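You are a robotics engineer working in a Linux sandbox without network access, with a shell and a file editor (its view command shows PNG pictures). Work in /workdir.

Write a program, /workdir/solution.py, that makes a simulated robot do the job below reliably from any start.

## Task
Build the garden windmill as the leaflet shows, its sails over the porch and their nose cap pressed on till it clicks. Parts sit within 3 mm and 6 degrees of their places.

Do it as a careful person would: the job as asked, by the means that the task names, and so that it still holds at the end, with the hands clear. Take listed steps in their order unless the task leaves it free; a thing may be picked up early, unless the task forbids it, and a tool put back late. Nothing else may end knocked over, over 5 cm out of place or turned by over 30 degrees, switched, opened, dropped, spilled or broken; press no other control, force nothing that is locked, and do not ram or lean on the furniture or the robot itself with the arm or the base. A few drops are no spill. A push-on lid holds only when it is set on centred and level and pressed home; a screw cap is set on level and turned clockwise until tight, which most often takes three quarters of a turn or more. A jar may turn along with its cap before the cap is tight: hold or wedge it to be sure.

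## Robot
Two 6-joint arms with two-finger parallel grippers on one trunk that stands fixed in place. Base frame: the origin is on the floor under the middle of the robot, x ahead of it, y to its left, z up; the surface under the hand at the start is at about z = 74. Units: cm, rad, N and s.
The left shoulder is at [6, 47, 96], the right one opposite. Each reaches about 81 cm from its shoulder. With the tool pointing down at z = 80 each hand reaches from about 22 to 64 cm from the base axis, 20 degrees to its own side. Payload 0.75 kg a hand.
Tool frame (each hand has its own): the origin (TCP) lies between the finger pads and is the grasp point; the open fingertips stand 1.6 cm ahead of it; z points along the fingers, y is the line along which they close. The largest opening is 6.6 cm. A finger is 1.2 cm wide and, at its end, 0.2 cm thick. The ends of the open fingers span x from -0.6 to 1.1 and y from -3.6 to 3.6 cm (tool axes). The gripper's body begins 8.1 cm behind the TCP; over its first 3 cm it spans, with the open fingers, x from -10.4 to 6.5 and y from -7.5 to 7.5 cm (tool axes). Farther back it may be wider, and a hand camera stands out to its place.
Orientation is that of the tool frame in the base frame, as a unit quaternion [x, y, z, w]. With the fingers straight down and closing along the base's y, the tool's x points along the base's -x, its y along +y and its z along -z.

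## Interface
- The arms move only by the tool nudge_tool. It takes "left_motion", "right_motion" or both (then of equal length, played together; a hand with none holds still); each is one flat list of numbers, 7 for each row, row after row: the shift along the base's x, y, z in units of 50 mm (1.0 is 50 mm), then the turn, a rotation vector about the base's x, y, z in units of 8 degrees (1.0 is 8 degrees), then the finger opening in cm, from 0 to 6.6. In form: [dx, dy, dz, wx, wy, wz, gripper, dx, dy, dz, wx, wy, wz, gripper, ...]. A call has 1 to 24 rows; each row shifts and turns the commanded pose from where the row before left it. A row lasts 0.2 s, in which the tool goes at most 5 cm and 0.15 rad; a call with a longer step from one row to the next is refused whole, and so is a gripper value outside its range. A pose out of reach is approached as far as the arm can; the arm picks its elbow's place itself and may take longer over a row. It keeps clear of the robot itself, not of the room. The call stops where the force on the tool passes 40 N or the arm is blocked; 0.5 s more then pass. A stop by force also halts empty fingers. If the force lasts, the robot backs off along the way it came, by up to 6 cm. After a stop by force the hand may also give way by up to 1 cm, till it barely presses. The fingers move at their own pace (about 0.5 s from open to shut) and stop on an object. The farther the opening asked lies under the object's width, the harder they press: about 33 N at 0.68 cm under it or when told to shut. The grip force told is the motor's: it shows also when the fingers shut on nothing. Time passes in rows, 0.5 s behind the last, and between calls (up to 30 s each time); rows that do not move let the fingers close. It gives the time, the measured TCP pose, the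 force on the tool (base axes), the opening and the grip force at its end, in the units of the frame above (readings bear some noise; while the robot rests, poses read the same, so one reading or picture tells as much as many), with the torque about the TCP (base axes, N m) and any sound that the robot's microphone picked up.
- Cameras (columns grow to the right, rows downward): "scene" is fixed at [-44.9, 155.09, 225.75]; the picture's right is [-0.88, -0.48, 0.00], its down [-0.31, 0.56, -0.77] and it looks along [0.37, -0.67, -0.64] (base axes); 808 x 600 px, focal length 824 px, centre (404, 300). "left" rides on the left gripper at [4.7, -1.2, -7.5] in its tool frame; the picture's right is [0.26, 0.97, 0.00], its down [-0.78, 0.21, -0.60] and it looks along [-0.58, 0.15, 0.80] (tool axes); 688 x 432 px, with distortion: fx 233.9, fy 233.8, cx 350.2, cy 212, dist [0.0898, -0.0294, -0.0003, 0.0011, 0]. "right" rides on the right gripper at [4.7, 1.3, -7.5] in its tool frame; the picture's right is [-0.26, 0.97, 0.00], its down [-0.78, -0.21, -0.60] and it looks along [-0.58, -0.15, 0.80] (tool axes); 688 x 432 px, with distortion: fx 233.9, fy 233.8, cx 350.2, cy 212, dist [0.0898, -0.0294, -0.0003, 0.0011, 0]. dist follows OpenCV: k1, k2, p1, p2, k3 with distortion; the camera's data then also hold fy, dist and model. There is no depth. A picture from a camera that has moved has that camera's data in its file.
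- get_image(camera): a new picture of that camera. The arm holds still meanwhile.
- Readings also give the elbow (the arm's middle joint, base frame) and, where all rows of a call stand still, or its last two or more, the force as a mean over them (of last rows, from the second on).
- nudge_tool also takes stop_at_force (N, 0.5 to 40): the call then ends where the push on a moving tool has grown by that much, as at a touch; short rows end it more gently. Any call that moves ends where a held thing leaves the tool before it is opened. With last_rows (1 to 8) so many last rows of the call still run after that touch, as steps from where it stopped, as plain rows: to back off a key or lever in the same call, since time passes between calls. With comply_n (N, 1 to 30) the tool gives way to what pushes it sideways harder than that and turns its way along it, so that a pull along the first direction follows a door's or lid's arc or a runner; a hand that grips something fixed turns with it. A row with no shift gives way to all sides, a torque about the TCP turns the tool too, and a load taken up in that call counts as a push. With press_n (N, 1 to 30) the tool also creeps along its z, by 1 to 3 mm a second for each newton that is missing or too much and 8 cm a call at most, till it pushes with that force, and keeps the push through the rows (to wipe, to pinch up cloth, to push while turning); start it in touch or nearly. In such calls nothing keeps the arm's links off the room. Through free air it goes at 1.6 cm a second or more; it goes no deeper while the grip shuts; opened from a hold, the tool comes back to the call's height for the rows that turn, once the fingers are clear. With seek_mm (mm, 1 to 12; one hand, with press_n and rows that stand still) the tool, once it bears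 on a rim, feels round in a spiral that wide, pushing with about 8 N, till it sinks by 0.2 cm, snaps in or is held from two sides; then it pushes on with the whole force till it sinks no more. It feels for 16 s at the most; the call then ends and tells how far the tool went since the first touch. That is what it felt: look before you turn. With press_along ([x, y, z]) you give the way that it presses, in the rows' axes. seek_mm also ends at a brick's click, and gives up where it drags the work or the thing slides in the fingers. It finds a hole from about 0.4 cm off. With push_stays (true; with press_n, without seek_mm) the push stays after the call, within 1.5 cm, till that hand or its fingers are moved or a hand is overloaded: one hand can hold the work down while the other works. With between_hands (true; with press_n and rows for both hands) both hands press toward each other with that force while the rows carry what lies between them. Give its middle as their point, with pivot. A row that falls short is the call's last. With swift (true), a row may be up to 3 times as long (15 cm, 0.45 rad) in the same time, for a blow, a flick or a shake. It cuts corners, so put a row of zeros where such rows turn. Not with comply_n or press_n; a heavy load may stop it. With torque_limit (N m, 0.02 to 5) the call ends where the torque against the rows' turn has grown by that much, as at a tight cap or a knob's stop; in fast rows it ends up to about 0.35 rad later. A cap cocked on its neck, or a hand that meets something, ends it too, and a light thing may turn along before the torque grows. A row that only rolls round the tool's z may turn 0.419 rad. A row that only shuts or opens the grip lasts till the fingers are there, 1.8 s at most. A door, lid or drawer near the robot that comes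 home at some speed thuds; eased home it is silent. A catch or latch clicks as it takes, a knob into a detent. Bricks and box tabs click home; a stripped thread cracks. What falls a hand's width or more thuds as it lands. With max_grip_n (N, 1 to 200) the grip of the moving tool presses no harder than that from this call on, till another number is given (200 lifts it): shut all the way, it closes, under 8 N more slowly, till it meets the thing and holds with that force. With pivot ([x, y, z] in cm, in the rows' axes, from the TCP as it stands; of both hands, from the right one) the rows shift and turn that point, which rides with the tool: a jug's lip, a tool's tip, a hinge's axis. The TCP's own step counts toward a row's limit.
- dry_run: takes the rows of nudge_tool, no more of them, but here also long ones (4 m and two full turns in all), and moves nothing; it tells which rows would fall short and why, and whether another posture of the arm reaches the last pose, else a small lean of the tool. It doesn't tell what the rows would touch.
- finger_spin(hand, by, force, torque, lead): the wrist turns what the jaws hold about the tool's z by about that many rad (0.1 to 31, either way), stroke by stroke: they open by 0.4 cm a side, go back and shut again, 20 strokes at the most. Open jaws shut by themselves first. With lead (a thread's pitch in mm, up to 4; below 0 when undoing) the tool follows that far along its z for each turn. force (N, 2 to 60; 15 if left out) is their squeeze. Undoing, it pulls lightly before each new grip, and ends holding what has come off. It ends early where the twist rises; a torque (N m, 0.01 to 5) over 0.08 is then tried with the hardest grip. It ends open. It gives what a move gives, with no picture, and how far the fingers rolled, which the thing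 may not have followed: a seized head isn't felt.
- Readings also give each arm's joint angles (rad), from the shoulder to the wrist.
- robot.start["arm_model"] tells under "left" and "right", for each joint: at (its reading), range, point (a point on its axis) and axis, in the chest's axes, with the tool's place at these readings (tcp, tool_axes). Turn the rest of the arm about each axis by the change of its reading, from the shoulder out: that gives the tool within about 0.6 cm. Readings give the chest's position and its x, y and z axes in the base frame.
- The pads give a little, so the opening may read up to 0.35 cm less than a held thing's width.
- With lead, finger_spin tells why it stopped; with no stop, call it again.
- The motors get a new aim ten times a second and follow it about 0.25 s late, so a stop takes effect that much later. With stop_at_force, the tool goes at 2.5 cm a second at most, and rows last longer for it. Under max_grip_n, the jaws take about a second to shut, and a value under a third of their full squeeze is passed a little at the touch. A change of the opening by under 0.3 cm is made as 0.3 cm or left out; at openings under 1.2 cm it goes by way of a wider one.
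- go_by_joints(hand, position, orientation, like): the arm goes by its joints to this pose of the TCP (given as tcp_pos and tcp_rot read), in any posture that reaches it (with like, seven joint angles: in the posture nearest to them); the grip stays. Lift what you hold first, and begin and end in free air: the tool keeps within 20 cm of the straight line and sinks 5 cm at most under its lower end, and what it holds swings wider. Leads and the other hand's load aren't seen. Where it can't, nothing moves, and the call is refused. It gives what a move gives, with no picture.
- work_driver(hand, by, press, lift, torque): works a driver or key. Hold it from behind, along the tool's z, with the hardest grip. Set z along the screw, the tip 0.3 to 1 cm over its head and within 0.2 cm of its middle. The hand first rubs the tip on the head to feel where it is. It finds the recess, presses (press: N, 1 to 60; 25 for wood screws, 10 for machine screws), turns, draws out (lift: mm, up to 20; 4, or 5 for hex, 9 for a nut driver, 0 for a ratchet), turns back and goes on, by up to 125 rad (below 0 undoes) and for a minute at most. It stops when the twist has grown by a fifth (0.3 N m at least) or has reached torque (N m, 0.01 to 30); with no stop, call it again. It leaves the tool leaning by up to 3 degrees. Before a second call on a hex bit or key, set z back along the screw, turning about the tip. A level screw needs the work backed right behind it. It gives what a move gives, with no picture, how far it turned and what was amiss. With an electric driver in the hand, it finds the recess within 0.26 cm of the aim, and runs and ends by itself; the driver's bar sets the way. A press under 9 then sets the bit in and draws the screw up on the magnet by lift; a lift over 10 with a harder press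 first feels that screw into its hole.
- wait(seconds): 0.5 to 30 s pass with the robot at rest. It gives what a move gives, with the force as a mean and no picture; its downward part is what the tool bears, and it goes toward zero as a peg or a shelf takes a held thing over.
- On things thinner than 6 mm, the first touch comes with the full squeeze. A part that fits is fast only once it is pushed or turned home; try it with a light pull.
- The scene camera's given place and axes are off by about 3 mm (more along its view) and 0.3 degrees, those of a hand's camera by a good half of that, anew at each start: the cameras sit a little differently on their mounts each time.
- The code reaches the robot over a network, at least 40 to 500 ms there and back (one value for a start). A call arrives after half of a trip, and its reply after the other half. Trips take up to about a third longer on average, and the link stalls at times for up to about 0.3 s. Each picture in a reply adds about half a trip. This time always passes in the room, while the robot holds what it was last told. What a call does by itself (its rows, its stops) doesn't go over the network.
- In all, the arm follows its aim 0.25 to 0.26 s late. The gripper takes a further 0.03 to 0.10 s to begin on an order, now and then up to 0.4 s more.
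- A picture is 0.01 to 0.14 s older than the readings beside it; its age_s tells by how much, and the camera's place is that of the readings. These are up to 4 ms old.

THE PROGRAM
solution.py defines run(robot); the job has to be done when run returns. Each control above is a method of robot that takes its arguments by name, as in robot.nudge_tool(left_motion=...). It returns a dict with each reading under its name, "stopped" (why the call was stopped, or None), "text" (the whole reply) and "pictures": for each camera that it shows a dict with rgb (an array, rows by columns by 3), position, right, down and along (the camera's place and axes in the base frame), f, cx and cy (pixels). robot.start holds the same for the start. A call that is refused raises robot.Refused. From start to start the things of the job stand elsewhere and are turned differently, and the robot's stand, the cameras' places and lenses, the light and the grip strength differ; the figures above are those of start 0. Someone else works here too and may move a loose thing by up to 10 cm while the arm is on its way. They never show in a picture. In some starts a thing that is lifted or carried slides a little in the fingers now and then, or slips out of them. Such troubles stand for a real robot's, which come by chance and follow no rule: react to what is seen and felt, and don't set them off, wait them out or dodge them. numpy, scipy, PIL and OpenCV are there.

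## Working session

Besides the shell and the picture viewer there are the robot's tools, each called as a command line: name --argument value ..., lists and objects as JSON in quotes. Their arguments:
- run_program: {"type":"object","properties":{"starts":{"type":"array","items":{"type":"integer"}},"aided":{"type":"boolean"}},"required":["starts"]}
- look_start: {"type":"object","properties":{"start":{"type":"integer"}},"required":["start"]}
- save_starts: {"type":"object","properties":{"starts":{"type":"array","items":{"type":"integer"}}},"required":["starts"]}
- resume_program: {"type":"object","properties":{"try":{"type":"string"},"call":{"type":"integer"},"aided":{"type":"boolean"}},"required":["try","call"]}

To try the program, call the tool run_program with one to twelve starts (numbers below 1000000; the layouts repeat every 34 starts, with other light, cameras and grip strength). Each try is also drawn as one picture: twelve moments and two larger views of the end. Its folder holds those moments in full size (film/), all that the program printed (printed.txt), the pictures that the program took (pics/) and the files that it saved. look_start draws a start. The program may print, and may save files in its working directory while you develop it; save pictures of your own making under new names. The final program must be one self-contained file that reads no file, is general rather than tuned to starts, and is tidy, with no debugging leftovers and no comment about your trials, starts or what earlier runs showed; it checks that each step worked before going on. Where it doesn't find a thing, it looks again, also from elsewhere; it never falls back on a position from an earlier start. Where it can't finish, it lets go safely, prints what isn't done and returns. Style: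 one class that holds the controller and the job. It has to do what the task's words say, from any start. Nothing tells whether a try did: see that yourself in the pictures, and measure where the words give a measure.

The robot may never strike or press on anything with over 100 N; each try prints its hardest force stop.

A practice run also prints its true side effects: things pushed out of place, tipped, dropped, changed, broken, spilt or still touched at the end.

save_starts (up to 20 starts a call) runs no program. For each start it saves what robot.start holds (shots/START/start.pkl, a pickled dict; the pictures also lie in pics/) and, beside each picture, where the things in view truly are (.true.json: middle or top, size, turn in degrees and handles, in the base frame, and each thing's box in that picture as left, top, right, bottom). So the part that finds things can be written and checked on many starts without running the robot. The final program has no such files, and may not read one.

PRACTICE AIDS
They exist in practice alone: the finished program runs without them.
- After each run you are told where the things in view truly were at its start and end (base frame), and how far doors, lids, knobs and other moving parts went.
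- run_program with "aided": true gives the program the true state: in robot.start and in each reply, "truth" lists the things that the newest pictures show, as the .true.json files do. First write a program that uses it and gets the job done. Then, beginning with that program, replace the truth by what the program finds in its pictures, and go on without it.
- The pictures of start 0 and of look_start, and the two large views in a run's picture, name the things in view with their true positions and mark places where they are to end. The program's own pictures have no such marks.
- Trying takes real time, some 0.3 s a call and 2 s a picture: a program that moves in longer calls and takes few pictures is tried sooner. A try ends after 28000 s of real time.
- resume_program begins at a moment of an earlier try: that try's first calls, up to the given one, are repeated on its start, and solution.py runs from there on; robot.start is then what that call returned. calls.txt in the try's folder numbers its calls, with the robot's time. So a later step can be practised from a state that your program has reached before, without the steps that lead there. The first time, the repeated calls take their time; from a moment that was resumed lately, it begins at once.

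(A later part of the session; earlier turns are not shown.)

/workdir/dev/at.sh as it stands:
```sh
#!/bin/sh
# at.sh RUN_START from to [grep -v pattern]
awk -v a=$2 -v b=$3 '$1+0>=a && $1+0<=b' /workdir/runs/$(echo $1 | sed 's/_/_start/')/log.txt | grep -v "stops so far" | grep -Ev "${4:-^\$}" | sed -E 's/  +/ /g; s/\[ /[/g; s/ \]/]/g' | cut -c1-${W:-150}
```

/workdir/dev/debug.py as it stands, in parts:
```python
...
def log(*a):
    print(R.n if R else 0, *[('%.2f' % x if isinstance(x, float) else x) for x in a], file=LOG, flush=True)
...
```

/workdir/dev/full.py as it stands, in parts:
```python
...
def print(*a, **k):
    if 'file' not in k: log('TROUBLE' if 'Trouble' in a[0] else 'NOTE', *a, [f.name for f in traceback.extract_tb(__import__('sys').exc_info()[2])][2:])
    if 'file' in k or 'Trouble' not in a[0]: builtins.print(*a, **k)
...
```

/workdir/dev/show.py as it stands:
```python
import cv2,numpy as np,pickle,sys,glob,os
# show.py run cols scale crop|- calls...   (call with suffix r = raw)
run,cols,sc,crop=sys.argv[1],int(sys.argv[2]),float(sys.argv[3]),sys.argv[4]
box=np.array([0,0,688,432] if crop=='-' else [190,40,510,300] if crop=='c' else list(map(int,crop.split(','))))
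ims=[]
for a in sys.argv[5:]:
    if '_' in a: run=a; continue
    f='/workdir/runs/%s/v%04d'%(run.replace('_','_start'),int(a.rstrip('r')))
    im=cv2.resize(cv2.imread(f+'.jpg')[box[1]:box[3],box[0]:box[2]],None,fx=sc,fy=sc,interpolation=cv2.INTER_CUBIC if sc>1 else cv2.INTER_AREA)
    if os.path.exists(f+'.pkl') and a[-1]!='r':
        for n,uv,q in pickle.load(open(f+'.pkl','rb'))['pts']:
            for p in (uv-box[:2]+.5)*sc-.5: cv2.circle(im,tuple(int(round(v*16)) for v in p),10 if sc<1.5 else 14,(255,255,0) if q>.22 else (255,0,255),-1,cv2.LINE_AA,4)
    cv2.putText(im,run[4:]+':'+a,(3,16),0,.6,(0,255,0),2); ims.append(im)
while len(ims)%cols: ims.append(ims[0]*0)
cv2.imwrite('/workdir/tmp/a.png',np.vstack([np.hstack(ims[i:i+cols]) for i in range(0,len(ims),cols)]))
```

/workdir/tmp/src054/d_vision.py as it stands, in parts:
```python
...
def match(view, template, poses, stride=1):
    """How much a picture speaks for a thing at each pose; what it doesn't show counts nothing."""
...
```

View /workdir/tmp/a.png

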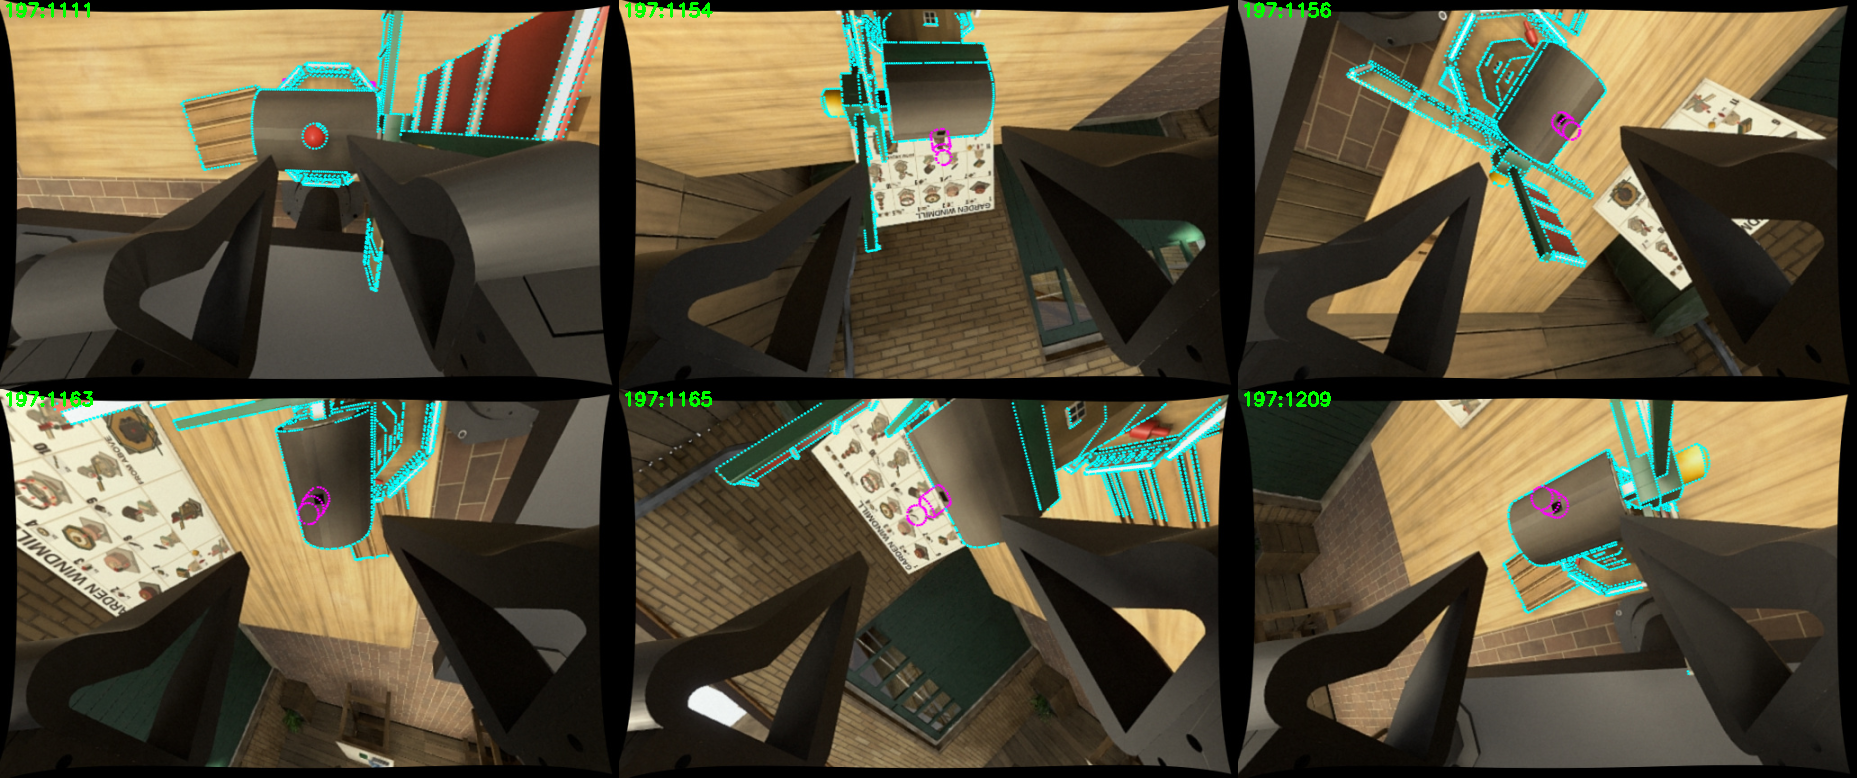

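```bash
cd /workdir && grep -E "^ *11(2[0-9]|3[0-9]|4[0-2])\b" runs/054_start197/calls.txt | cut -c1-330; python dev/show.py 054_197 3 0.9 - 1116 1119 1122 1134 1123 1135; awk '$1>=1117 && $1<=1140' runs/054_start197/edge.txt | awk '{print $1,$2,$4,$(NF-5),$(NF-4),$(NF-3),$(NF-2),$(NF-1),$NF}'
```

```text
1120 1442.0 s nudge_tool
1121 1446.4 s nudge_tool
1122 1446.5 s get_image
1123 1447.1 s get_image
1124 1448.4 s go_by_joints
1125 1449.3 s go_by_joints
1126 1449.5 s get_image
1127 1450.1 s get_image
1128 1451.4 s go_by_joints
1129 1452.3 s go_by_joints
1130 1452.5 s get_image
1131 1453.0 s get_image
1132 1454.3 s go_by_joints
1133 1455.2 s go_by_joints
1134 1455.4 s get_image
1135 1455.9 s get_image
1136 1457.2 s go_by_joints
1137 1458.0 s go_by_joints
1138 1458.9 s go_by_joints
1139 1460.0 s nudge_tool
1140 1461.9 s nudge_tool
1141 1465.3 s nudge_tool
1142 1470.2 s nudge_tool
1118 left reach_for 2.10000 -2.00000 3.10000 0.22000 0.11000 -0.06000
1125 left true_up -8.30000 12.50000 -2.10000 -0.02000 -0.22000 0.07000
1129 left true_up -9.10000 11.20000 -2.10000 -0.05000 -0.20000 0.12000
1133 left true_up -8.60000 11.10000 -2.50000 -0.10000 -0.19000 -0.02000
1137 left true_up -6.20000 9.50000 -0.60000 -0.02000 0.11000 -0.04000
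```

View /workdir/tmp/a.png

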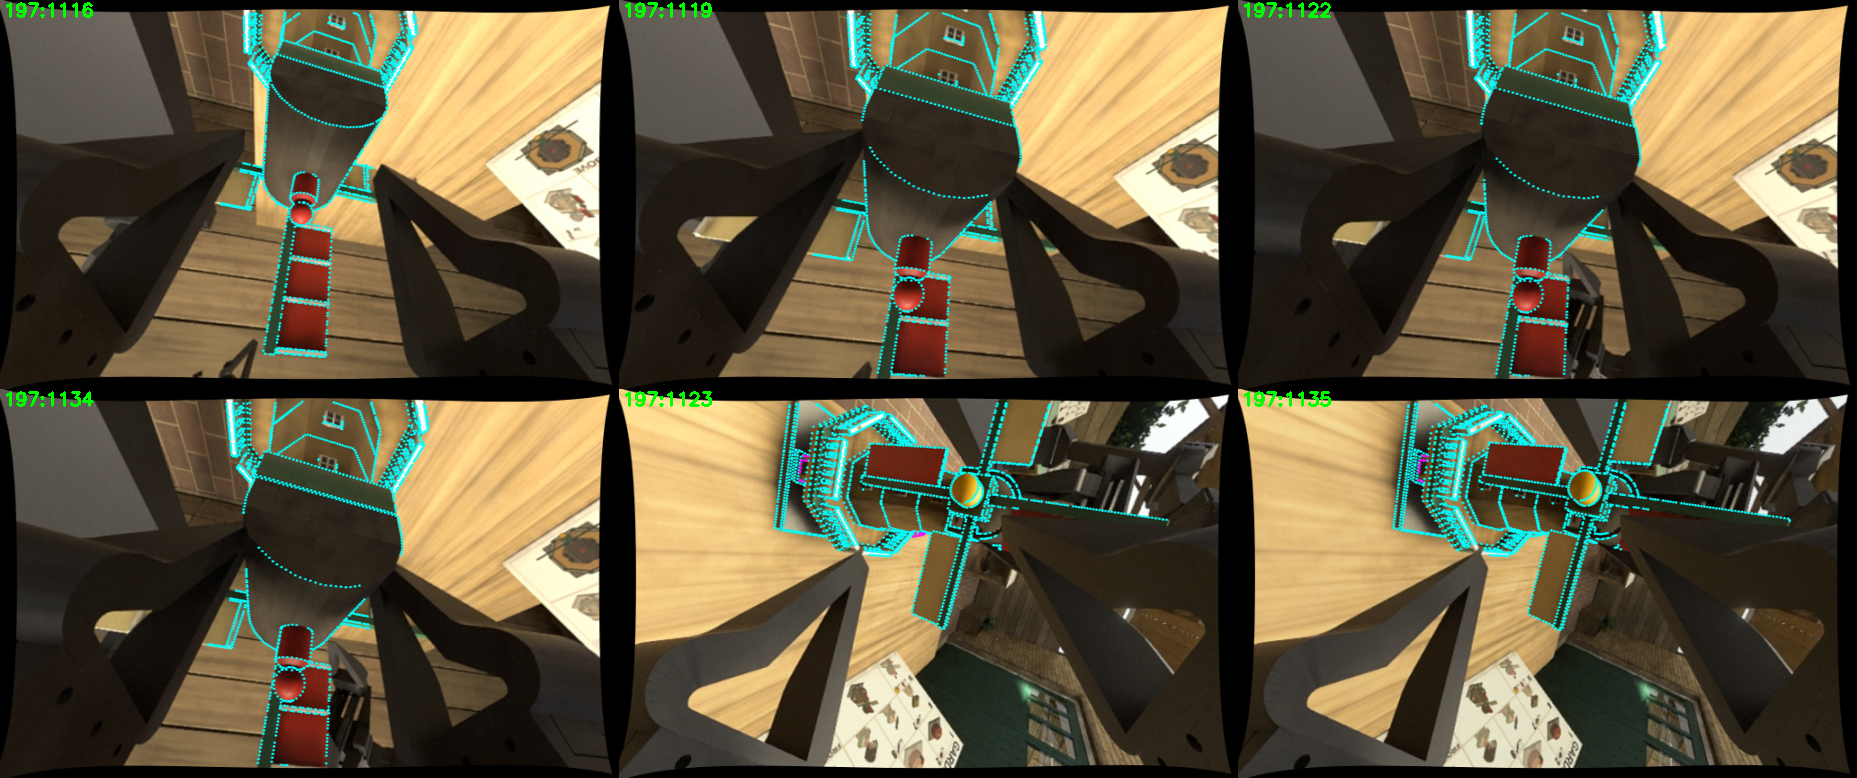

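```bash
cd /workdir && ls runs | sed 's/_start.*//' | sort | uniq -c | tail -12; grep -l "review finial -" runs/*/log.txt; for f in runs/04[5-9]*/log.txt runs/05*/log.txt; do awk -v f=$f '/left finial True/{a=$1} /plan finial to roof/{r=1} /heard: thud/{if(r&&a)print f,$1,a}' $f; done; grep -E "^ *(119[6-9]|120[0-7])\b" runs/054_start197/calls.txt; W=200 dev/at.sh 054_197 1181 1206 cand
```

```text
      2 044
     12 045
     12 046
      1 047
     12 048
     12 049
     12 050
     12 051
     12 052
     12 053
     12 054
     34 mock
runs/038_start67/log.txt
runs/040_start80/log.txt
runs/041_start86/log.txt
runs/042_start101/log.txt
runs/042_start86/log.txt
runs/054_start197/log.txt
runs/054_start197/log.txt 1140 1111
1196 1605.3 s get_image
1197 1607.3 s nudge_tool
1198 1607.5 s get_image
1199 1609.4 s nudge_tool
1200 1609.6 s get_image
1201 1611.7 s nudge_tool
1202 1611.8 s get_image
1203 1615.2 s nudge_tool
1204 1620.8 s nudge_tool
1205 1621.9 s go_by_joints
1206 1625.0 s nudge_tool
1207 1625.2 s get_image
1202 TROUBLE Trouble with the finial: the finial is nowhere to be seen. []
1204 TROUBLE Trouble with the finial: the right hand has met something. ['review', 'travel', 'follow', 'drive', 'drive', 'check_move']
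```

```bash
cd /workdir && cat src/g_plan.py
```

```text
    # ------------------------------------------------------------ planning

    def obstacles(self, but=()):
        wall = [] if self.table is None else [(SHED_WALL, self.table)]
        return [(part.model.bulk, self.pose_of(name)) for name, part in self.parts.items() if name not in but] + wall

    def arm_balls(self, hand, postures, balls, told=False):
        """Centres, for each posture, and radii of the forearm's balls and of these, which ride with the tool.

        They are where they are believed to be, or where the robot's own readings tell.
        """
        arm = self.arms[hand]
        base, frames = (SHOULDERS[hand], joint_frames(postures)) if told else (arm.base, joint_frames(postures + arm.offsets))
        centres = [apply(base @ frames[j], some[:, :3]) for j, some in ((3, FOREARM_BALLS), (5, balls))]
        return np.concatenate(centres, -2), np.r_[FOREARM_BALLS[:, 3], balls[:, 3]]

    def clearance(self, hand, postures, balls, obstacles, alone=False):
        """For each posture, how near the arm comes to the obstacles, the table, the robot's base or the other arm."""
        centres, radii = self.arm_balls(hand, postures, balls)
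        gap = np.min([gaps(centres, radii, obstacles), (centres[..., Z] - radii).min(1) - TABLE,
                      gaps(*self.arm_balls(hand, postures, balls, True), [(PLATFORM, np.eye(4))])], axis=0)
        other = self.arms[OTHER[hand]]
        theirs = self.arm_balls(OTHER[hand], other.joints, np.vstack([HAND_BALLS, finger_balls(other.width)]))
        for centre, size in () if alone else zip(*theirs):
            near = length(centres[:, -1] - centre) < 35
            gap[near] = np.minimum(gap[near], (length(centres[near] - centre) - radii).min(1) - size - 0.5)
        return gap

    def body(self, hand):
        """The balls that stand for a hand and what it holds."""
        arm = self.arms[hand]
        if not arm.load:
            return hand_balls(max(arm.width, arm.opening))
        return np.vstack([hand_balls(arm.width), load_balls(self.parts[arm.load].model, self.hold(hand))])

    def hold(self, hand):
        """The pose of the held part in the tool's axes."""
        return self.arms[hand].mount @ self.parts[self.arms[hand].load].pose

    def route(self, hand, goal):
        """Postures that lead to the goal well clear of everything; ways grow from both ends till two of them meet."""
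        arm = self.arms[hand]
        balls, obstacles, ends = self.body(hand), self.obstacles([arm.load]), np.array([arm.joints, goal])
        places, least = place_of(self.tool(hand, ends)), self.clearance(hand, ends, balls, obstacles)

        def clear(start, end):
            track = np.linspace(start, end, int(strides(np.linspace(start, end, 9), 1, 0.07).sum()) + 2)
            away = np.maximum(length(place_of(self.tool(hand, track))[:, None] - places), length(track[:, None] - ends) / 0.1)
            needed = np.minimum(np.interp(attempt, (60, 400), (1.8, 0.8)), (least - 0.3 + away / (4 + attempt / 8)).min(1))
            return all((self.clearance(hand, track[some], balls, obstacles) > needed[some]).all()
                       for some in (np.s_[::-6], np.s_[:]))

        ways = [[end[None]] for end in ends]
        for attempt in range(1000):
            ours, theirs = ways[attempt % 2], ways[1 - attempt % 2]
            way, daring = ours[self.random.integers(len(ours)) * (attempt > 8)], min(attempt // 9, 3)
            if attempt:
                tool, (rise, back, fold) = self.tool(hand, way[-1]), self.random.random(3)
                shift = UP * (16 * rise ** 2 if daring else 2.5 * attempt + 1)
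                shift += daring * (self.random.normal(size=3) * (2, 2, 1) - 4 * back * tool[:3, Z])
                stop = self.joints_for(hand, shifted(tool, shift))
                if attempt > 60 and attempt % 4 > 1:
                    stop = way[-1] + self.random.normal(size=6) * self.random.random(6) * 0.4
                stop = np.clip(stop, JOINT_LOW, JOINT_HIGH)
                way = np.vstack([way, stop + (PARKED - stop) * fold ** 4 * (daring > 0)])
                if not clear(*way[-2:]):
                    continue
                ours.append(way)
            for other in sorted(theirs, key=lambda other: length(other[-1] - way[-1]))[:5]:
                if clear(way[-1], other[-1]):
                    stops = np.vstack([way, other[::-1]])[::-1 if attempt % 2 else 1]
                    return resample(stops, np.arange(len(stops)), np.arange(8 * len(stops) - 7) / 8)
        raise RuntimeError("there is no clear way")

    def open_wide(self, hand, *postures):
        """Opens empty jaws, for the camera's sake, as far as they stay clear here and in these postures."""
        if not self.arms[hand].grip:
            postures, obstacles = np.array([self.arms[hand].joints, *postures]), self.obstacles()
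            self.set_jaws(hand, max(np.linspace(WIDEST, 1.6, 6), key=lambda opening: min(
                0.8, *self.clearance(hand, postures, hand_balls(opening), obstacles))))

    def travel(self, hand, goal, pace=3.5):
        self.open_wide(hand, goal)
        self.follow(hand, self.route(hand, goal), pace)
        self.open_wide(hand)

    def park(self, hand):
        if not self.arms[hand].parked:
            self.travel(hand, PARKED)
            self.arms[hand].parked = True

    def viewpoints(self, hand, point, distance):
        """Clear postures in which the hand's camera has this point just beyond the fingertips."""
        heading, pitch, roll = np.mgrid[0:360:20, -20:90:20, -150:151:75].reshape(3, -1) * DEG
        tools = spin(Z, heading) @ spin(Y, np.pi - pitch) @ spin(Z, roll)
        target = self.arms[hand].mount @ spin(X, 20 * DEG) @ move(z=distance)
        postures = self.joints_for(hand, shifted(tools, point - place_of(tools @ target)))
        postures = postures[joint_room(postures) > 0.1]
        return postures[self.clearance(hand, postures, hand_balls(WIDEST), self.obstacles()) > 2.5]

    def vantage(self, hand, point, names, but=(), sweep=np.zeros(3)):
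        """The clear posture from which the hand's camera tells best where these parts are around a point, if any.

        It leaves the other hand and its load room to move by `sweep`.
        """
        postures = np.vstack([self.viewpoints(hand, point, distance) for distance in (14, 19, 26)])
        cameras, other = self.camera(hand, postures), self.arms[OTHER[hand]]
        sights = place_of(cameras) - point
        centres, radii = self.arm_balls(OTHER[hand], other.joints, HAND_BALLS)
        lines = point + np.linspace(0, 1, 12)[:, None, None, None] * sights[:, None]
        usable = (length(lines - centres) > radii + 1).all((0, 2)) & (unit(sights)[:, Z] > 0.25)
        for eye in but:
            usable &= unit(sights) @ unit(eye - point) < 0.85
        for share in (0.5, 1) if other.load and len(postures) else ():
            nearer = self.joints_for(hand, shifted(self.tool(hand, postures), -share * sweep))
            usable &= self.clearance(hand, nearer, hand_balls(WIDEST), [(MODELS[other.load].bulk, self.pose_of(other.load))]) > 2
        best = Bag(doubt=np.inf, posture=None)
        for k in self.random.permutation(np.flatnonzero(usable))[:40]:
            view, doubt = changed(self.arms[hand].view, pose=cameras[k], jaws=self.jaws(cameras[k])), 0
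            for name in names:
                pose = self.pose_of(name)
                motion = visible_edges(view, self.scene_of(view, name)).motion @ adjoint(inv(pose) @ move(*point))
                doubt += np.trace(inv(0.1 * motion.T @ motion + np.diag(np.repeat([0.3, 0.05], 3) ** -2))[:3, :3])
            doubt *= 1 + 0.2 * np.abs(postures[k] - self.arms[hand].joints).max()
            if doubt < best.doubt:
                best = Bag(doubt=doubt, posture=postures[k])
        return best.posture

    def strain(self, hand, tools, out, spare):
        """The cost of holding these tool poses and of leaving them by `out`.

        It is infinite beyond the joints' range, and where the arm hasn't so much reach to spare.
        """
        stations = np.array([tools, shifted(tools, out), drawn_back(tools, out, STAND_OFF)])
        room = joint_room(self.joints_for(hand, stations)).min(0)
        left = REACH - length(place_of(stations @ inv(LINKS[5]) - self.arms[hand].base)).max(0)
        return np.where((room > 0.02) & (left > spare), 1.5 * (np.exp(-np.abs(room) / 0.15) + np.exp(-np.abs(left))), np.inf)

    def station(self, name, poses, out=LIFT * UP, costs=0, obstacles=None, spare=0):
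        """Poses at which a part may be taken or left, with the cost of each hand's grips at each."""
        thing = MODELS[name]
        tools = poses[:, None] @ np.array([grip.pose for grip in thing.grips])
        table = np.array([self.strain(hand, tools, out, spare) for hand in HANDS]) + np.reshape(costs, (-1, 1))
        table += [grip.cost / 2 for grip in thing.grips]
        return Bag(thing=thing, poses=poses, out=out, spare=spare, tools=tools, table=table, tested=np.zeros(table.shape, bool),
                   obstacles=self.obstacles(self.pile(name)) if obstacles is None else obstacles)

    def source(self, name, skew=0):
        """The station where a part lies, to be gripped askew by this angle; after failures, chance has a say in the grip."""
        station = self.station(name, self.pose_of(name) @ MODELS[name].likes @ spin(Z, skew))
        station.table += self.random.random((2, 1, len(station.thing.grips))) * 0.5 * self.failures.count(name)
        return station

    def goal(self, name, seats, costs=0):
        station = self.station(name, np.array([self.seat_pose(seat) for seat in seats]),
                               self.entry(seats[0])[:3, :3] @ seats[0].start, costs)
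        station.seats = seats
        return station

    def has_room(self, station, side, number, grip):
        """Whether the hand can come to a grip at a station, shut and leave it; if not, that grip is struck."""
        tool, hand, thing = station.tools[number, grip], HANDS[side], station.thing
        if not station.tested[side, number, grip]:
            same = np.abs(station.tools - tool).max((2, 3)) < 0.01
            station.tested[side, same] = True
            postures = self.joints_for(hand, drawn_back(tool, station.out, np.array([0, 0.4, 1])[:, None] * STAND_OFF))
            tests = ((postures, thing.grips[grip].opening, [(thing.bulk, station.poses[number])]),
                     (postures[:1], thing.grips[grip].width + 0.4, []))
            if any(self.clearance(hand, some, hand_balls(opening, station.spare), station.obstacles + own, True).min() < 0.1
                   for some, opening, own in tests):
                station.table[side, same] = np.inf
        return np.isfinite(station.table[side, number, grip])

    def choose(self, *stations):
        """The first leg of the cheapest way to carry a part from station to station, or None."""
        while True:
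            legs, rest = [], 0
            for here, there in list(zip(stations, stations[1:]))[::-1]:
                arriving = there.table + np.reshape(rest, (-1, 1))
                leaving = here.table + arriving.min(1, keepdims=True)
                legs, rest = [(here, there, leaving, arriving)] + legs, leaving.min((0, 2))
            if np.isinf(rest.min()):
                return None
            number, stops = rest.argmin(), []
            for here, there, leaving, arriving in legs:
                side, grip = divmod(leaving[:, number].argmin(), leaving.shape[2])
                stops.append((here, side, number, grip))
                number = arriving[side, :, grip].argmin()
                stops.append((there, side, number, grip))
            if all(self.has_room(*stop) for stop in stops):
                (here, side, start, grip), (_, _, end, _) = stops[:2]
                return Bag(cost=rest.min(), hand=HANDS[side], grip=here.thing.grips[grip], start=start, end=end)

    def free_spots(self, name, keep_off=()):
        """The station of the places where a part may wait: its holder, or clear spots of the table, best upright."""
        if name in HOLDERS:
            holders = [HOLDERS[name]] + [SEATS[other] for other in RAILINGS if name in RAILINGS and not self.mounted(other)]
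            return self.goal(name, [changed(seat, pose=seat.pose @ like) for seat in holders for like in MODELS[name].likes])
        rests, rolls = np.array([np.eye(4), *TOPPLED.get(name, [])]), name == "finial"
        stances = self.random.uniform((22, -60, -np.pi), (68, 60, np.pi), (12000, 3))
        balls = np.vstack([load_balls(MODELS[name], rest) for rest in rests])
        balls = balls[np.unique((balls[:, :2] / 1.5).round(), axis=0, return_index=True)[1]]
        centres = apply(standing(stances), balls[:, :3] * (1, 1, 0))
        gap = gaps(centres, balls[:, 3], self.obstacles([name]) + [(YARD, pose) for pose in (self.pose_of("foot"), *keep_off)], 6)
        clear = np.flatnonzero((gap > 1.8) & self.on_table(centres, 8 if rolls else 3).all(1))
        clear = np.sort(clear[np.unique(stances[clear] // (4, 4, 1.6), axis=0, return_index=True)[1]])[:300]
        if not len(clear):
            raise RuntimeError(f"there is no room for the {name}")
        poses = standing(stances[clear]) @ rests[clear % len(rests)]
        costs = 2 * np.exp(rolls - gap[clear] / 2) + 0.01 * length(place_of(poses - self.pose_of(name))) + 2 * (1 - poses[:, Z, Z])
        return self.goal(name, [spot_at(pose) for pose in poses], costs)

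    def backing(self, roof, obstacles, spare=0):
        """For each hand, the grip with which the other one can hold the cap against it, or None."""
        plans = []
        for side in range(2):
            station = self.station("cap", roof[None], obstacles=obstacles, spare=spare)
            station.table[side] = np.inf
            plans.append(self.choose(station, station))
        return plans

    def prospect(self, name, foot, spare):
        """The station of a part's seat as it will be in its turn, on a foot that stands within `spare` of this pose."""
        poses, seat = dict(foot=foot), SEATS[name]
        for other in STEPS[:STEPS.index(name)]:
            poses[other] = poses[SEATS[other].on] @ SEATS[other].pose
        pose, mill = poses[seat.on] @ seat.pose, [(MODELS[other].bulk, at) for other, at in poses.items()]
        fixtures = self.obstacles(["foot"] + STEPS)
        goal = self.station(name, pose[None], (pose @ seat.lead)[:3, :3] @ seat.start, 0, fixtures + mill, spare)
        for side, plan in enumerate(self.backing(poses["roof"], fixtures + mill, spare) if name == "nose" else ()):
            goal.table[side] += plan.cost if plan else np.inf
        return changed(goal, fixtures=fixtures, mill=mill)

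    def toil(self, foot, sources, spare, limit=np.inf, moved=()):
        """How awkward the building is with the foot within `spare` of this pose; the count ends past the limit."""
        total = 0
        for name, source in sources.items():
            goal, nearer = self.prospect(name, foot, spare), spare * unit(place_of(source.poses[0] - foot))
            source = changed(source, table=source.table.copy(), tested=source.tested & False,
                             obstacles=goal.fixtures + [(bulk, shifted(pose, nearer)) for bulk, pose in goal.mill])
            direct = name not in moved and self.choose(source, goal)
            if name == "deck":  # too wide to be passed from hand to hand on the crowded table
                goal.table[int(place_of(source.poses[0])[Y] > 0)] = np.inf
            plan = direct or self.choose(goal, goal)
            total += plan.cost if plan else np.inf
            if plan and not direct and name not in moved:
                walled_in = np.isfinite(sources[name].table).any() and not self.choose(source, source)
                total += DETOUR * (20 if name in ("shaft", "finial") else 8 if walled_in else 1)
            if total >= limit:
                break
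        return total

    def site(self):
        """The best place to build: the stances that lead the foot there, and the parts that lie in its way."""
        here = stance_of(self.pose_of("foot"))
        sources = {name: self.source(name) for name in sorted(STEPS, key=lambda name: len(MODELS[name].grips))}
        names = FIXTURES + [name for name in STEPS if not self.parts[name].seat]
        outlines = [apply(self.pose_of(name), MODELS[name].bulk.points) * (1, 1, 0) for name in names]
        outlines = [some[np.unique(some.round(), axis=0, return_index=True)[1]] for some in outlines]
        first, points = np.cumsum([0] + [len(some) for some in outlines[:-1]]), np.vstack(outlines)

        def room(stances):
            x, y, _ = np.abs(apply(inv(standing(stances)), points)).T
            return np.minimum.reduceat(np.maximum(x, y).min(1), first) - 7.5

        needed = np.minimum(room(here[None]) - 0.2, [4 if name == "finial" else 1.5 for name in names])
        best = Bag(cost=self.toil(standing(here), sources, 1.2), legs=[], way=[], blockers=[])
        moves = stance_change(here, np.mgrid[30:50:3, -28:18:3, -np.pi:np.pi:20 * DEG].reshape(3, -1).T)
        efforts = 4 + 0.1 * length(moves * (1, 1, 5))
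        for effort, change in sorted(zip(efforts, moves.tolist())):
            there, options = here + change, []
            if effort + 4 > best.cost or not self.on_table(there[None], 9):
                continue
            crowding = np.minimum.reduceat(length(points[:, :2] - there[:2]), first) < 12
            for legs in ([there], [np.r_[there[:2], here[2]], there], [np.r_[here[:2], there[2]], there]):
                way = resample([here, *legs], np.linspace(0, 1, len(legs) + 1), np.linspace(0, 1, 25))
                blockers = [name for name, hit, near in zip(names, room(way) < needed, crowding)
                            if hit or near and name in STEPS[2:]]
                if not set(blockers) & set(FIXTURES):
                    options.append(Bag(cost=effort + 0.3 * len(legs) + DETOUR * len(blockers), legs=legs,
                                       way=standing(way), blockers=blockers))
            option = min(options, key=lambda option: option.cost, default=best)
            if option.cost + 4 < best.cost:
                option.cost += self.toil(standing(there), sources, 2.5, best.cost - option.cost, option.blockers)
                best = min(best, option, key=lambda option: option.cost)
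        return best
```

```bash
cd /workdir && cat > dev/blind.py <<'E'
import glob,re,collections
for f in sorted(glob.glob('/workdir/runs/04[5-9]*/log.txt')+glob.glob('/workdir/runs/05*/log.txt')):
    hits=[]
    for l in open(f):
        m=re.match(r'(\d+)\s+look (\w+) (.*)',l)
        if not m: continue
        q={k:int(v) for k,v in (x.split(':') for x in m.group(3).split())}
        bad=[k for k,v in q.items() if v<16 and not k.startswith('rai')]; good=[k for k,v in q.items() if v>=25]
        if len(bad)>=3 and len(good)<=1: hits.append(l.strip()[:110])
    if hits: print(f.split('/')[-2],'BENT' if 'BENT' in open(f).read() else '',len(hits),'|',hits[0])
E
python dev/blind.py; W=170 dev/at.sh 054_198 190 330 "cand|lower|hover" | head -90
```

```text
050_start147  1 | 1689   look right dec:1 foo:6 rai3:2 rai2:3 lar:21 rai1:7 fin:0 red:5
053_start185  6 | 148   look right red:1 cre:8 roo:1 por:62
054_start202 BENT 1 | 211   look right cre:1 roo:4 blo:20 nos:4 flo:22 sha:1 por:25
054_start204 BENT 15 | 186   look right foo:1 cre:12 roo:3 rac:4 rai2:2 por:55
190 look right foo:30 cre:62 flo:22 dec:48 por:64
191 look left foo:56 dec:49 rac:60 cre:79 flo:55 rai5:45 roo:53 por:43 rai3:62 red:49 rai7:44 nos:68
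191 left porch True [0.06 0.21 0.03 -0. -0.02 -0.01]
191 ===== deck cpu 61
191 plan deck to foot skew 0.00 left 0.41 3.00 -0.34
194 look left lar:72 dec:56
198 look left dec:49 lar:69
198 at grip [0. -0.02 0.02 0. 0. 0.]
201 look left lar:64 dec:48
201 held 2.94 [-0.09 0.02 -0.06 0. -0. -0.]
203 look left red:50 nos:74 dec:47
205 upset deck 0.30 [0.24 -0.23 -0.44 0. -0.01 0.] 115.45
205 look right foo:15 flo:25 cre:18 por:8 dec:64
206 upset deck 0.30 [-0.03 0.19 0.34 -0. 0.01 -0.01] 69.47
206 look left red:50 nos:75 dec:48
206 TROUBLE Trouble with the deck: the foot is not where it was. ['advance', '<genexpr>', 'carry', 'deliver', 'watch']
209 look left red:49 nos:56 dec:48
209 held 2.94 [-0.03 0.09 -0.08 0. 0. -0.]
211 look left lar:70 dec:47
215 look left lar:72 dec:48
219 look left lar:72 dec:46
224 look left lar:72 dec:56
224 left deck True [0.17 -0.19 0.02 -0. 0. -0.]
226 look left dec:54
229 look left foo:50 flo:41 red:56 rac:37 por:67 rai1:51 rai3:50 dec:57
229 review deck 2
232 look right rac:55 roo:47 rai1:57 flo:60 blo:74 red:57 nos:71 rai3:46 cre:56 foo:58 por:72
234 upset foot 0.30 [0.25 0.78 0.15 0. -0.01 0.] 79.24
234 look right flo:6 roo:17 rac:5 rai7:12 nos:8 rai5:13 foo:50 por:51
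234 review foot 2
234 ===== deck cpu 66
234 plan deck to foot skew 0.00 left 0.69 3.00 -0.50
237 look left lar:73 dec:54
241 look left dec:40 lar:76
241 at grip [-0.04 0.01 0.04 0. 0. 0.]
244 look left lar:65 dec:42
244 held 2.94 [0.05 0.02 -0.05 -0. 0. -0.]
246 look left red:54 roo:50 nos:65 dec:44
248 upset deck 0.30 [0.23 -0.19 -0.42 0. -0.01 0.] 109.78
248 look right foo:17 flo:29 cre:19 por:8 dec:62
249 upset deck 0.30 [-0.03 0.17 0.31 -0.01 0.01 -0.01] 56.62
249 look left red:50 roo:39 nos:49 dec:42
249 TROUBLE Trouble with the deck: the foot is not where it was. ['advance', '<genexpr>', 'carry', 'deliver', 'watch']
252 look left blo:82 dec:43
252 held 2.94 [0.06 0.03 -0.05 -0. 0. 0.]
254 look left lar:68 dec:46
258 look left lar:72 dec:46
262 look left lar:78 dec:45
267 look left lar:72 dec:52
267 left deck True [0.05 -0.2 0.01 -0. -0. -0.01]
269 look left med:81 lar:81 dec:55
271 look left rac:44 lar:77 med:77 rai3:54 rai1:57 rai5:50 dec:57
271 review deck 2
274 upset foot 0.30 [0.33 -0.58 -0.04 0. 0.01 0.01] 75.89
274 look right dec:12 rac:16 med:74 sma:63 rai7:9 rai5:4 rai3:10 rai1:14 rai8:12 rai6:39 rai4:15 rai2:25 foo:53 por:80
276 look right dec:60 rac:10 rai7:4 rai5:6 rai1:15 rai3:11 rai8:8 rai6:27 rai2:25 rai4:16 foo:52 por:60
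276 review foot 2
276 ===== deck cpu 73
276 plan deck to foot skew 0.00 left 0.91 3.00 -0.50
279 look left lar:75 dec:52
283 look left dec:41 lar:75
283 at grip [0.02 -0.02 -0.02 0. -0. 0.]
286 look left lar:64 dec:45
286 held 2.94 [-0.01 0.03 0.01 -0. 0. -0.]
288 look left red:52 roo:50 nos:68 dec:44
290 upset deck 0.30 [0.19 -0.15 -0.41 0. -0.01 0.01] 115.80
290 look right foo:16 flo:26 cre:10 por:12 dec:63
291 upset deck 0.30 [-0.03 0.14 0.32 -0.01 0.01 -0.01] 63.09
291 look left red:45 roo:41 nos:53 dec:44
291 TROUBLE Trouble with the deck: the foot is not where it was. ['advance', '<genexpr>', 'carry', 'deliver', 'watch']
294 look left roo:42 red:46 blo:80 dec:44
294 held 2.94 [-0.01 0.03 0.01 -0. 0. -0.]
296 look left lar:71 dec:45
300 look left lar:73 dec:45
302 look left lar:77 dec:45
307 look left lar:74 dec:53
307 left deck True [0.02 -0.11 -0.01 0. 0. -0.]
309 look left lar:76 med:86 dec:50
311 look left rac:44 lar:75 rai1:58 rai3:41 med:79 rai6:58 dec:57
311 review deck 2
314 look right dec:57 rac:32 med:62 cre:14 rai1:26 rai2:26 rai3:15 flo:14 foo:50 por:66
316 look right red:12 rac:18 dec:53 cre:69 med:74 rai3:24 rai4:33 sma:33 rai1:36 rai2:41 foo:53 por:71
316 review foot 2
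316 ===== deck cpu 79
316 plan deck to foot skew 0.00 left 1.45 3.00 -0.34
319 look left lar:69 dec:56
323 look left dec:49 lar:74
323 at grip [-0.04 0.02 0.01 0. 0. -0.]
326 upset deck 0.30 [0.02 -0.02 -0.58 -0.01 0. 0.] 79.58
326 look left lar:66 dec:49
```

```bash
cd /workdir && cat dev/lib.py; cat dev/ed.py; ls runs/054_start204 | grep state; ls runs/054_start202 | grep state | head -5
```

```text
import os
os.environ.setdefault('OPENBLAS_NUM_THREADS','1')
import glob,pickle,time,sys,json
exec(compile(''.join(open(f).read() for f in sorted(glob.glob(os.environ.get('SRC','/workdir/src')+'/*.py'))),'/workdir/tmp/all.py','exec'))
open('/workdir/tmp/all.py','w').write(''.join(open(f).read() for f in sorted(glob.glob(os.environ.get('SRC','/workdir/src')+'/*.py'))))
np.set_printoptions(precision=2,suppress=True,linewidth=200)
def sdir(s): return glob.glob(f'/workdir/runs/01[567]_start{s}')[0]
def sheet(ims,cols,size,name='/workdir/tmp/a.png'):
    out=[]
    for im in ims:
        s=min(size[0]/im.shape[1],size[1]/im.shape[0]); im=cv2.resize(im,None,fx=s,fy=s,interpolation=cv2.INTER_AREA)
        out.append(cv2.copyMakeBorder(im,0,max(0,size[1]-im.shape[0]),0,max(0,size[0]-im.shape[1]),0)[:size[1],:size[0]])
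    while len(out)%cols: out.append(np.zeros_like(out[0]))
    cv2.imwrite(name,np.vstack([np.hstack(out[i:i+cols]) for i in range(0,len(out),cols)]))
def draw(rgb,pts,box=None,scale=2,label=''):
    """pts: list of (pixels, weights)"""
    if box is None: box=np.array([0,0,rgb.shape[1],rgb.shape[0]])
    box=np.array(box)
    im=cv2.resize(rgb[box[1]:box[3],box[0]:box[2],::-1],None,fx=scale,fy=scale,interpolation=cv2.INTER_CUBIC)
    for uv,w in pts:
        for i,p in enumerate((uv-box[:2]+.5)*scale-.5):
            cv2.circle(im,tuple(int(round(v*16)) for v in p),16,(255,255,0) if w is None or w[i]>0.25 else (255,0,255),-1,cv2.LINE_AA,4)
    cv2.putText(im,label,(4,18),0,.6,(0,255,0),2)
    return im
TRUE={'windmill foot':'foot','porch':'porch','stage deck':'deck','white railing':'railing','large thatched storey':'large','medium thatched storey':'medium','small thatched storey':'small','green cap floor':'floor','windshaft':'shaft','cap roof':'roof','cream sail pair':'cream','red sail pair':'red','red finial':'finial','yellow nose cap':'nose','nose cap':'nose'}
class Fake:
    def __init__(s,n):
        s.start=pickle.load(open(f'/workdir/shots/{n}/start.pkl','rb')); s.k={'left':0,'right':0}; s.n=n; s.truth={}
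    def get_image(s,camera):
        r=pickle.load(open(f'{sdir(s.n)}/{camera}{s.k[camera]}.pkl','rb')); s.k[camera]+=1
        for t in r['truth']:
            s.truth[TRUE.get(t['name'],t['name'])]=upright(*t['centre'][:2],t['foot_top_z'][0],t['yaw']*DEG)
            if t['name'] not in TRUE: s.other=t
        return r
def overlay(w,v,scale=2,box=None,label='',names=None):
    pts=[]; v.pose=w.camera(v.hand,v.joints)
    for n in names or w.parts:
        e=visible_edges(v,w.scene_of(v,n))
        if len(e.pixels)>3: pts.append((e.pixels,edge_strength(v,e,1).max(1)))
    return draw(v.rgb,pts,box,scale,label)
def state(run,call=None):
    d='/workdir/runs/'+run.replace('_','_start'); f=d+'/state%04d.pkl'%call if call else sorted(glob.glob(d+'/state*.pkl'))[-1]
    w=Windmill.__new__(Windmill); n,d=pickle.load(open(f,'rb')); vars(w).update(d)
    w.failures = getattr(w, 'failures', [])
    for a in w.arms.values(): a.push = np.resize(a.push, 6)
    for n, p in w.parts.items():
        if hasattr(p, 'seated'): p.seat = 'SEATS' if p.seated else 'HOLDERS' if p.on in FIXTURES else None; del p.seated
        p.model, p.seat = MODELS[n], p.seat and (SEATS[p.seat[1]] if isinstance(p.seat, tuple) else globals()[p.seat][n])
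    return w
def why(w,st,show=10):
    names=[next((n for n,m in MODELS.items() if m.bulk is o[0]),'?') for o in st.obstacles]
    for i in np.argsort(st.table.ravel())[:show]:
        h,k,g=np.unravel_index(i,st.table.shape); G=st.thing.grips[g]; hand=HANDS[h]
        if np.isinf(st.table[h,k,g]): break
        Q=w.joints_for(hand,drawn_back(st.tools[k,g],st.out,np.array([0,.4,1])[:,None]*STAND_OFF))
        c={n:w.clearance(hand,Q,hand_balls(G.opening),o,True).min() for n,o in [('-',[]),('self',[(st.thing.bulk,st.poses[k])])]+[(n,[o]) for n,o in zip(names,st.obstacles)]}
        n=min(c,key=c.get); print(hand,k,'w',G.width,'tilt',round(np.arcsin(G.pose[Z,X])/DEG),'cost %.2f'%st.table[h,k,g],n,round(c[n],2),Q[0])
def saved(f):
    """a view and a stand-in belief from a saved look"""
    if '/' not in f: r,c=f.rsplit('_',1); f='/workdir/runs/%s/v%04d.pkl'%(r.replace('_','_start'),int(c))
    d=pickle.load(open(f,'rb')); rgb=np.ascontiguousarray(cv2.imread(f[:-3]+'jpg')[...,::-1])
    v=Bag(rgb=rgb,f=d['f'],centre=d['centre'],pose=d['pose'],light=d['light'],hand=d['hand'],free=cv2.imdecode(d['free'],0),arm=d['arm'],parts=d['parts'],q={n:q for n,_,q in d['pts']},
          tone=tones(cv2.GaussianBlur(rgb.astype(np.float32),(0,0),0.6)),plain=cv2.GaussianBlur(plain_tones(rgb),(0,0),0.6))
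    v.whole=cv2.erode((rgb.max(2)>0).astype(np.uint8),np.ones((9,9)),borderValue=0)
    v.jaws=[(JAW,inv(v.arm.mount)@np.diag([1,s,1,1])@move(y=v.arm.width/2)) for s in (1,-1)]
    v.wood=likeness(v,v.tone,np.array(PAINTS['table']),np.float32(1))
    w=Windmill.__new__(Windmill); w.parts={n:Bag(model=MODELS[n],pose=p,hand=None) for n,p in d['parts'].items()}; w.random=np.random.default_rng(0)
    return w,v
def grips(w,st):
  for k in range(min(len(st.poses),4)):
    print(k,place_of(st.poses[k]),*[[(G.width,round(np.arcsin(G.pose[Z,X])/DEG)) for g,G in enumerate(st.thing.grips) if np.isfinite(st.table[h,k,g]) and w.has_room(st,h,k,g)][:12] for h in (0,1)])
def st0(run):
    d='/workdir/runs/'+run.replace('_','_start'); f=sorted(glob.glob(d+'/state*.pkl'))[0]
    w=Windmill.__new__(Windmill); n,d=pickle.load(open(f,'rb')); vars(w).update(d)
    for n, p in w.parts.items(): p.model, p.seat = MODELS[n], p.seat and (SEATS[p.seat[1]] if isinstance(p.seat, tuple) else globals()[p.seat][n])
    return w
def topmap(w,scale=5,label=''):
    im=np.full((int(80*scale),int(150*scale),3),255,np.uint8)
    px=lambda p:np.c_[(75-p[:,1])*scale,(92-p[:,0])*scale].astype(np.int32)
    cv2.polylines(im,[px(apply(w.table,np.array([(1,1,0),(1,-1,0),(-1,-1,0),(-1,1,0)])*TABLE_HALF))],True,(0,0,0))
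    cv2.line(im,(0,int((92-17.8)*scale)),(im.shape[1],int((92-17.8)*scale)),(255,0,0))
    for n in sorted(w.parts,key=lambda n:w.pose_of(n)[2,3]):
        for c,_ in MODELS[n].bulk.shapes:
            h=cv2.convexHull(px(apply(w.pose_of(n),c))); cv2.fillConvexPoly(im,h,[min(255,v)*.9 for v in PAINTS[MODELS[n].key][::-1]]); cv2.polylines(im,[h],True,(0,0,0))
    cv2.putText(im,label,(4,18),0,.6,(0,0,255),2)
    return im
def rawpic(run,call):
    d='/workdir/runs/'+run.replace('_','_start'); jp=sorted(glob.glob(d+'/v*.jpg')); js=[f for f in sorted(glob.glob(d+'/pics/*.json'),key=lambda f:int(f.split('/')[-1].split('_')[0])) if 'true' not in f and not f.split('/')[-1].startswith('000')]
    f=js[jp.index(d+'/v%04d.jpg'%call)]; p=json.load(open(f)); p['rgb']=cv2.imread(f[:-4]+'png')[...,::-1].copy(); return f.split('_')[-1][:-5],p
def feed(w,run,call):
    hand,p=rawpic(run,call); w.robot=Bag(get_image=lambda camera:dict(pictures={hand:p})); return hand
def resume(run,call):
    """belief as after the look at this call (means only)"""
    d='/workdir/runs/'+run.replace('_','_start'); w=state(run,max(int(f[-8:-4]) for f in glob.glob(d+'/state*') if int(f[-8:-4])<=call))
    for f in sorted(glob.glob(d+'/v*.pkl')):
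        if call-30<int(f[-8:-4])<=call:
            v=pickle.load(open(f,'rb'))
            for n,p in v['parts'].items(): w.parts[n].pose=p
            for k in ('base','offsets','mount','sway','joints','width'): setattr(w.arms[v['hand']],k,getattr(v['arm'],k))
    return w
import re
def sub(f,old,new,count=1):
    p='/workdir/src/'+f+'.py' if '/' not in f else f; s=open(p).read()
    assert old in s, (f,old[:70])
    open(p,'w').write(s.replace(old,new) if count==0 else s.replace(old,new,count))
def put(f,new,after=None):
    """replace (or insert after `after`) each def in `new`"""
    p='/workdir/src/'+f+'.py'; s=open(p).read()
    ind=re.match(r'\n*( *)',new).group(1)
    def span(name):
        m=re.search(r'^(%s@\w+\n)?%sdef %s\(.*?(?=^%s\S|^\S|\Z)'%(ind,ind,name,ind),s,re.S|re.M)
        return m and m.span()
    for m in re.finditer(r'^(?:%s@\w+\n)?%sdef (\w+)\(.*?(?=^%s\S|\Z)'%(ind,ind,ind),new,re.S|re.M):
        name=m.group(1); body=m.group(0).rstrip()+('\n\n' if ind else '\n\n\n'); sp=span(name)
        if sp: s=s[:sp[0]]+body+s[sp[1]:]
        else:
            e=span(after)[1] if after else len(s); s=s[:e]+body+s[e:]
        after=name
    open(p,'w').write(s)
def drop(f,name,ind='    '):
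    p='/workdir/src/'+f+'.py'; s=open(p).read()
    m=re.search(r'^(%s@\w+\n)?%sdef %s\(.*?(?=^%s\S|^\S|\Z)'%(ind,ind,name,ind),s,re.S|re.M)
    open(p,'w').write(s[:m.start()]+s[m.end():])
state0026.pkl
state0157.pkl
state0182.pkl
state0263.pkl
state0264.pkl
state0029.pkl
state0201.pkl
state0475.pkl
state0507.pkl
state0544.pkl
```

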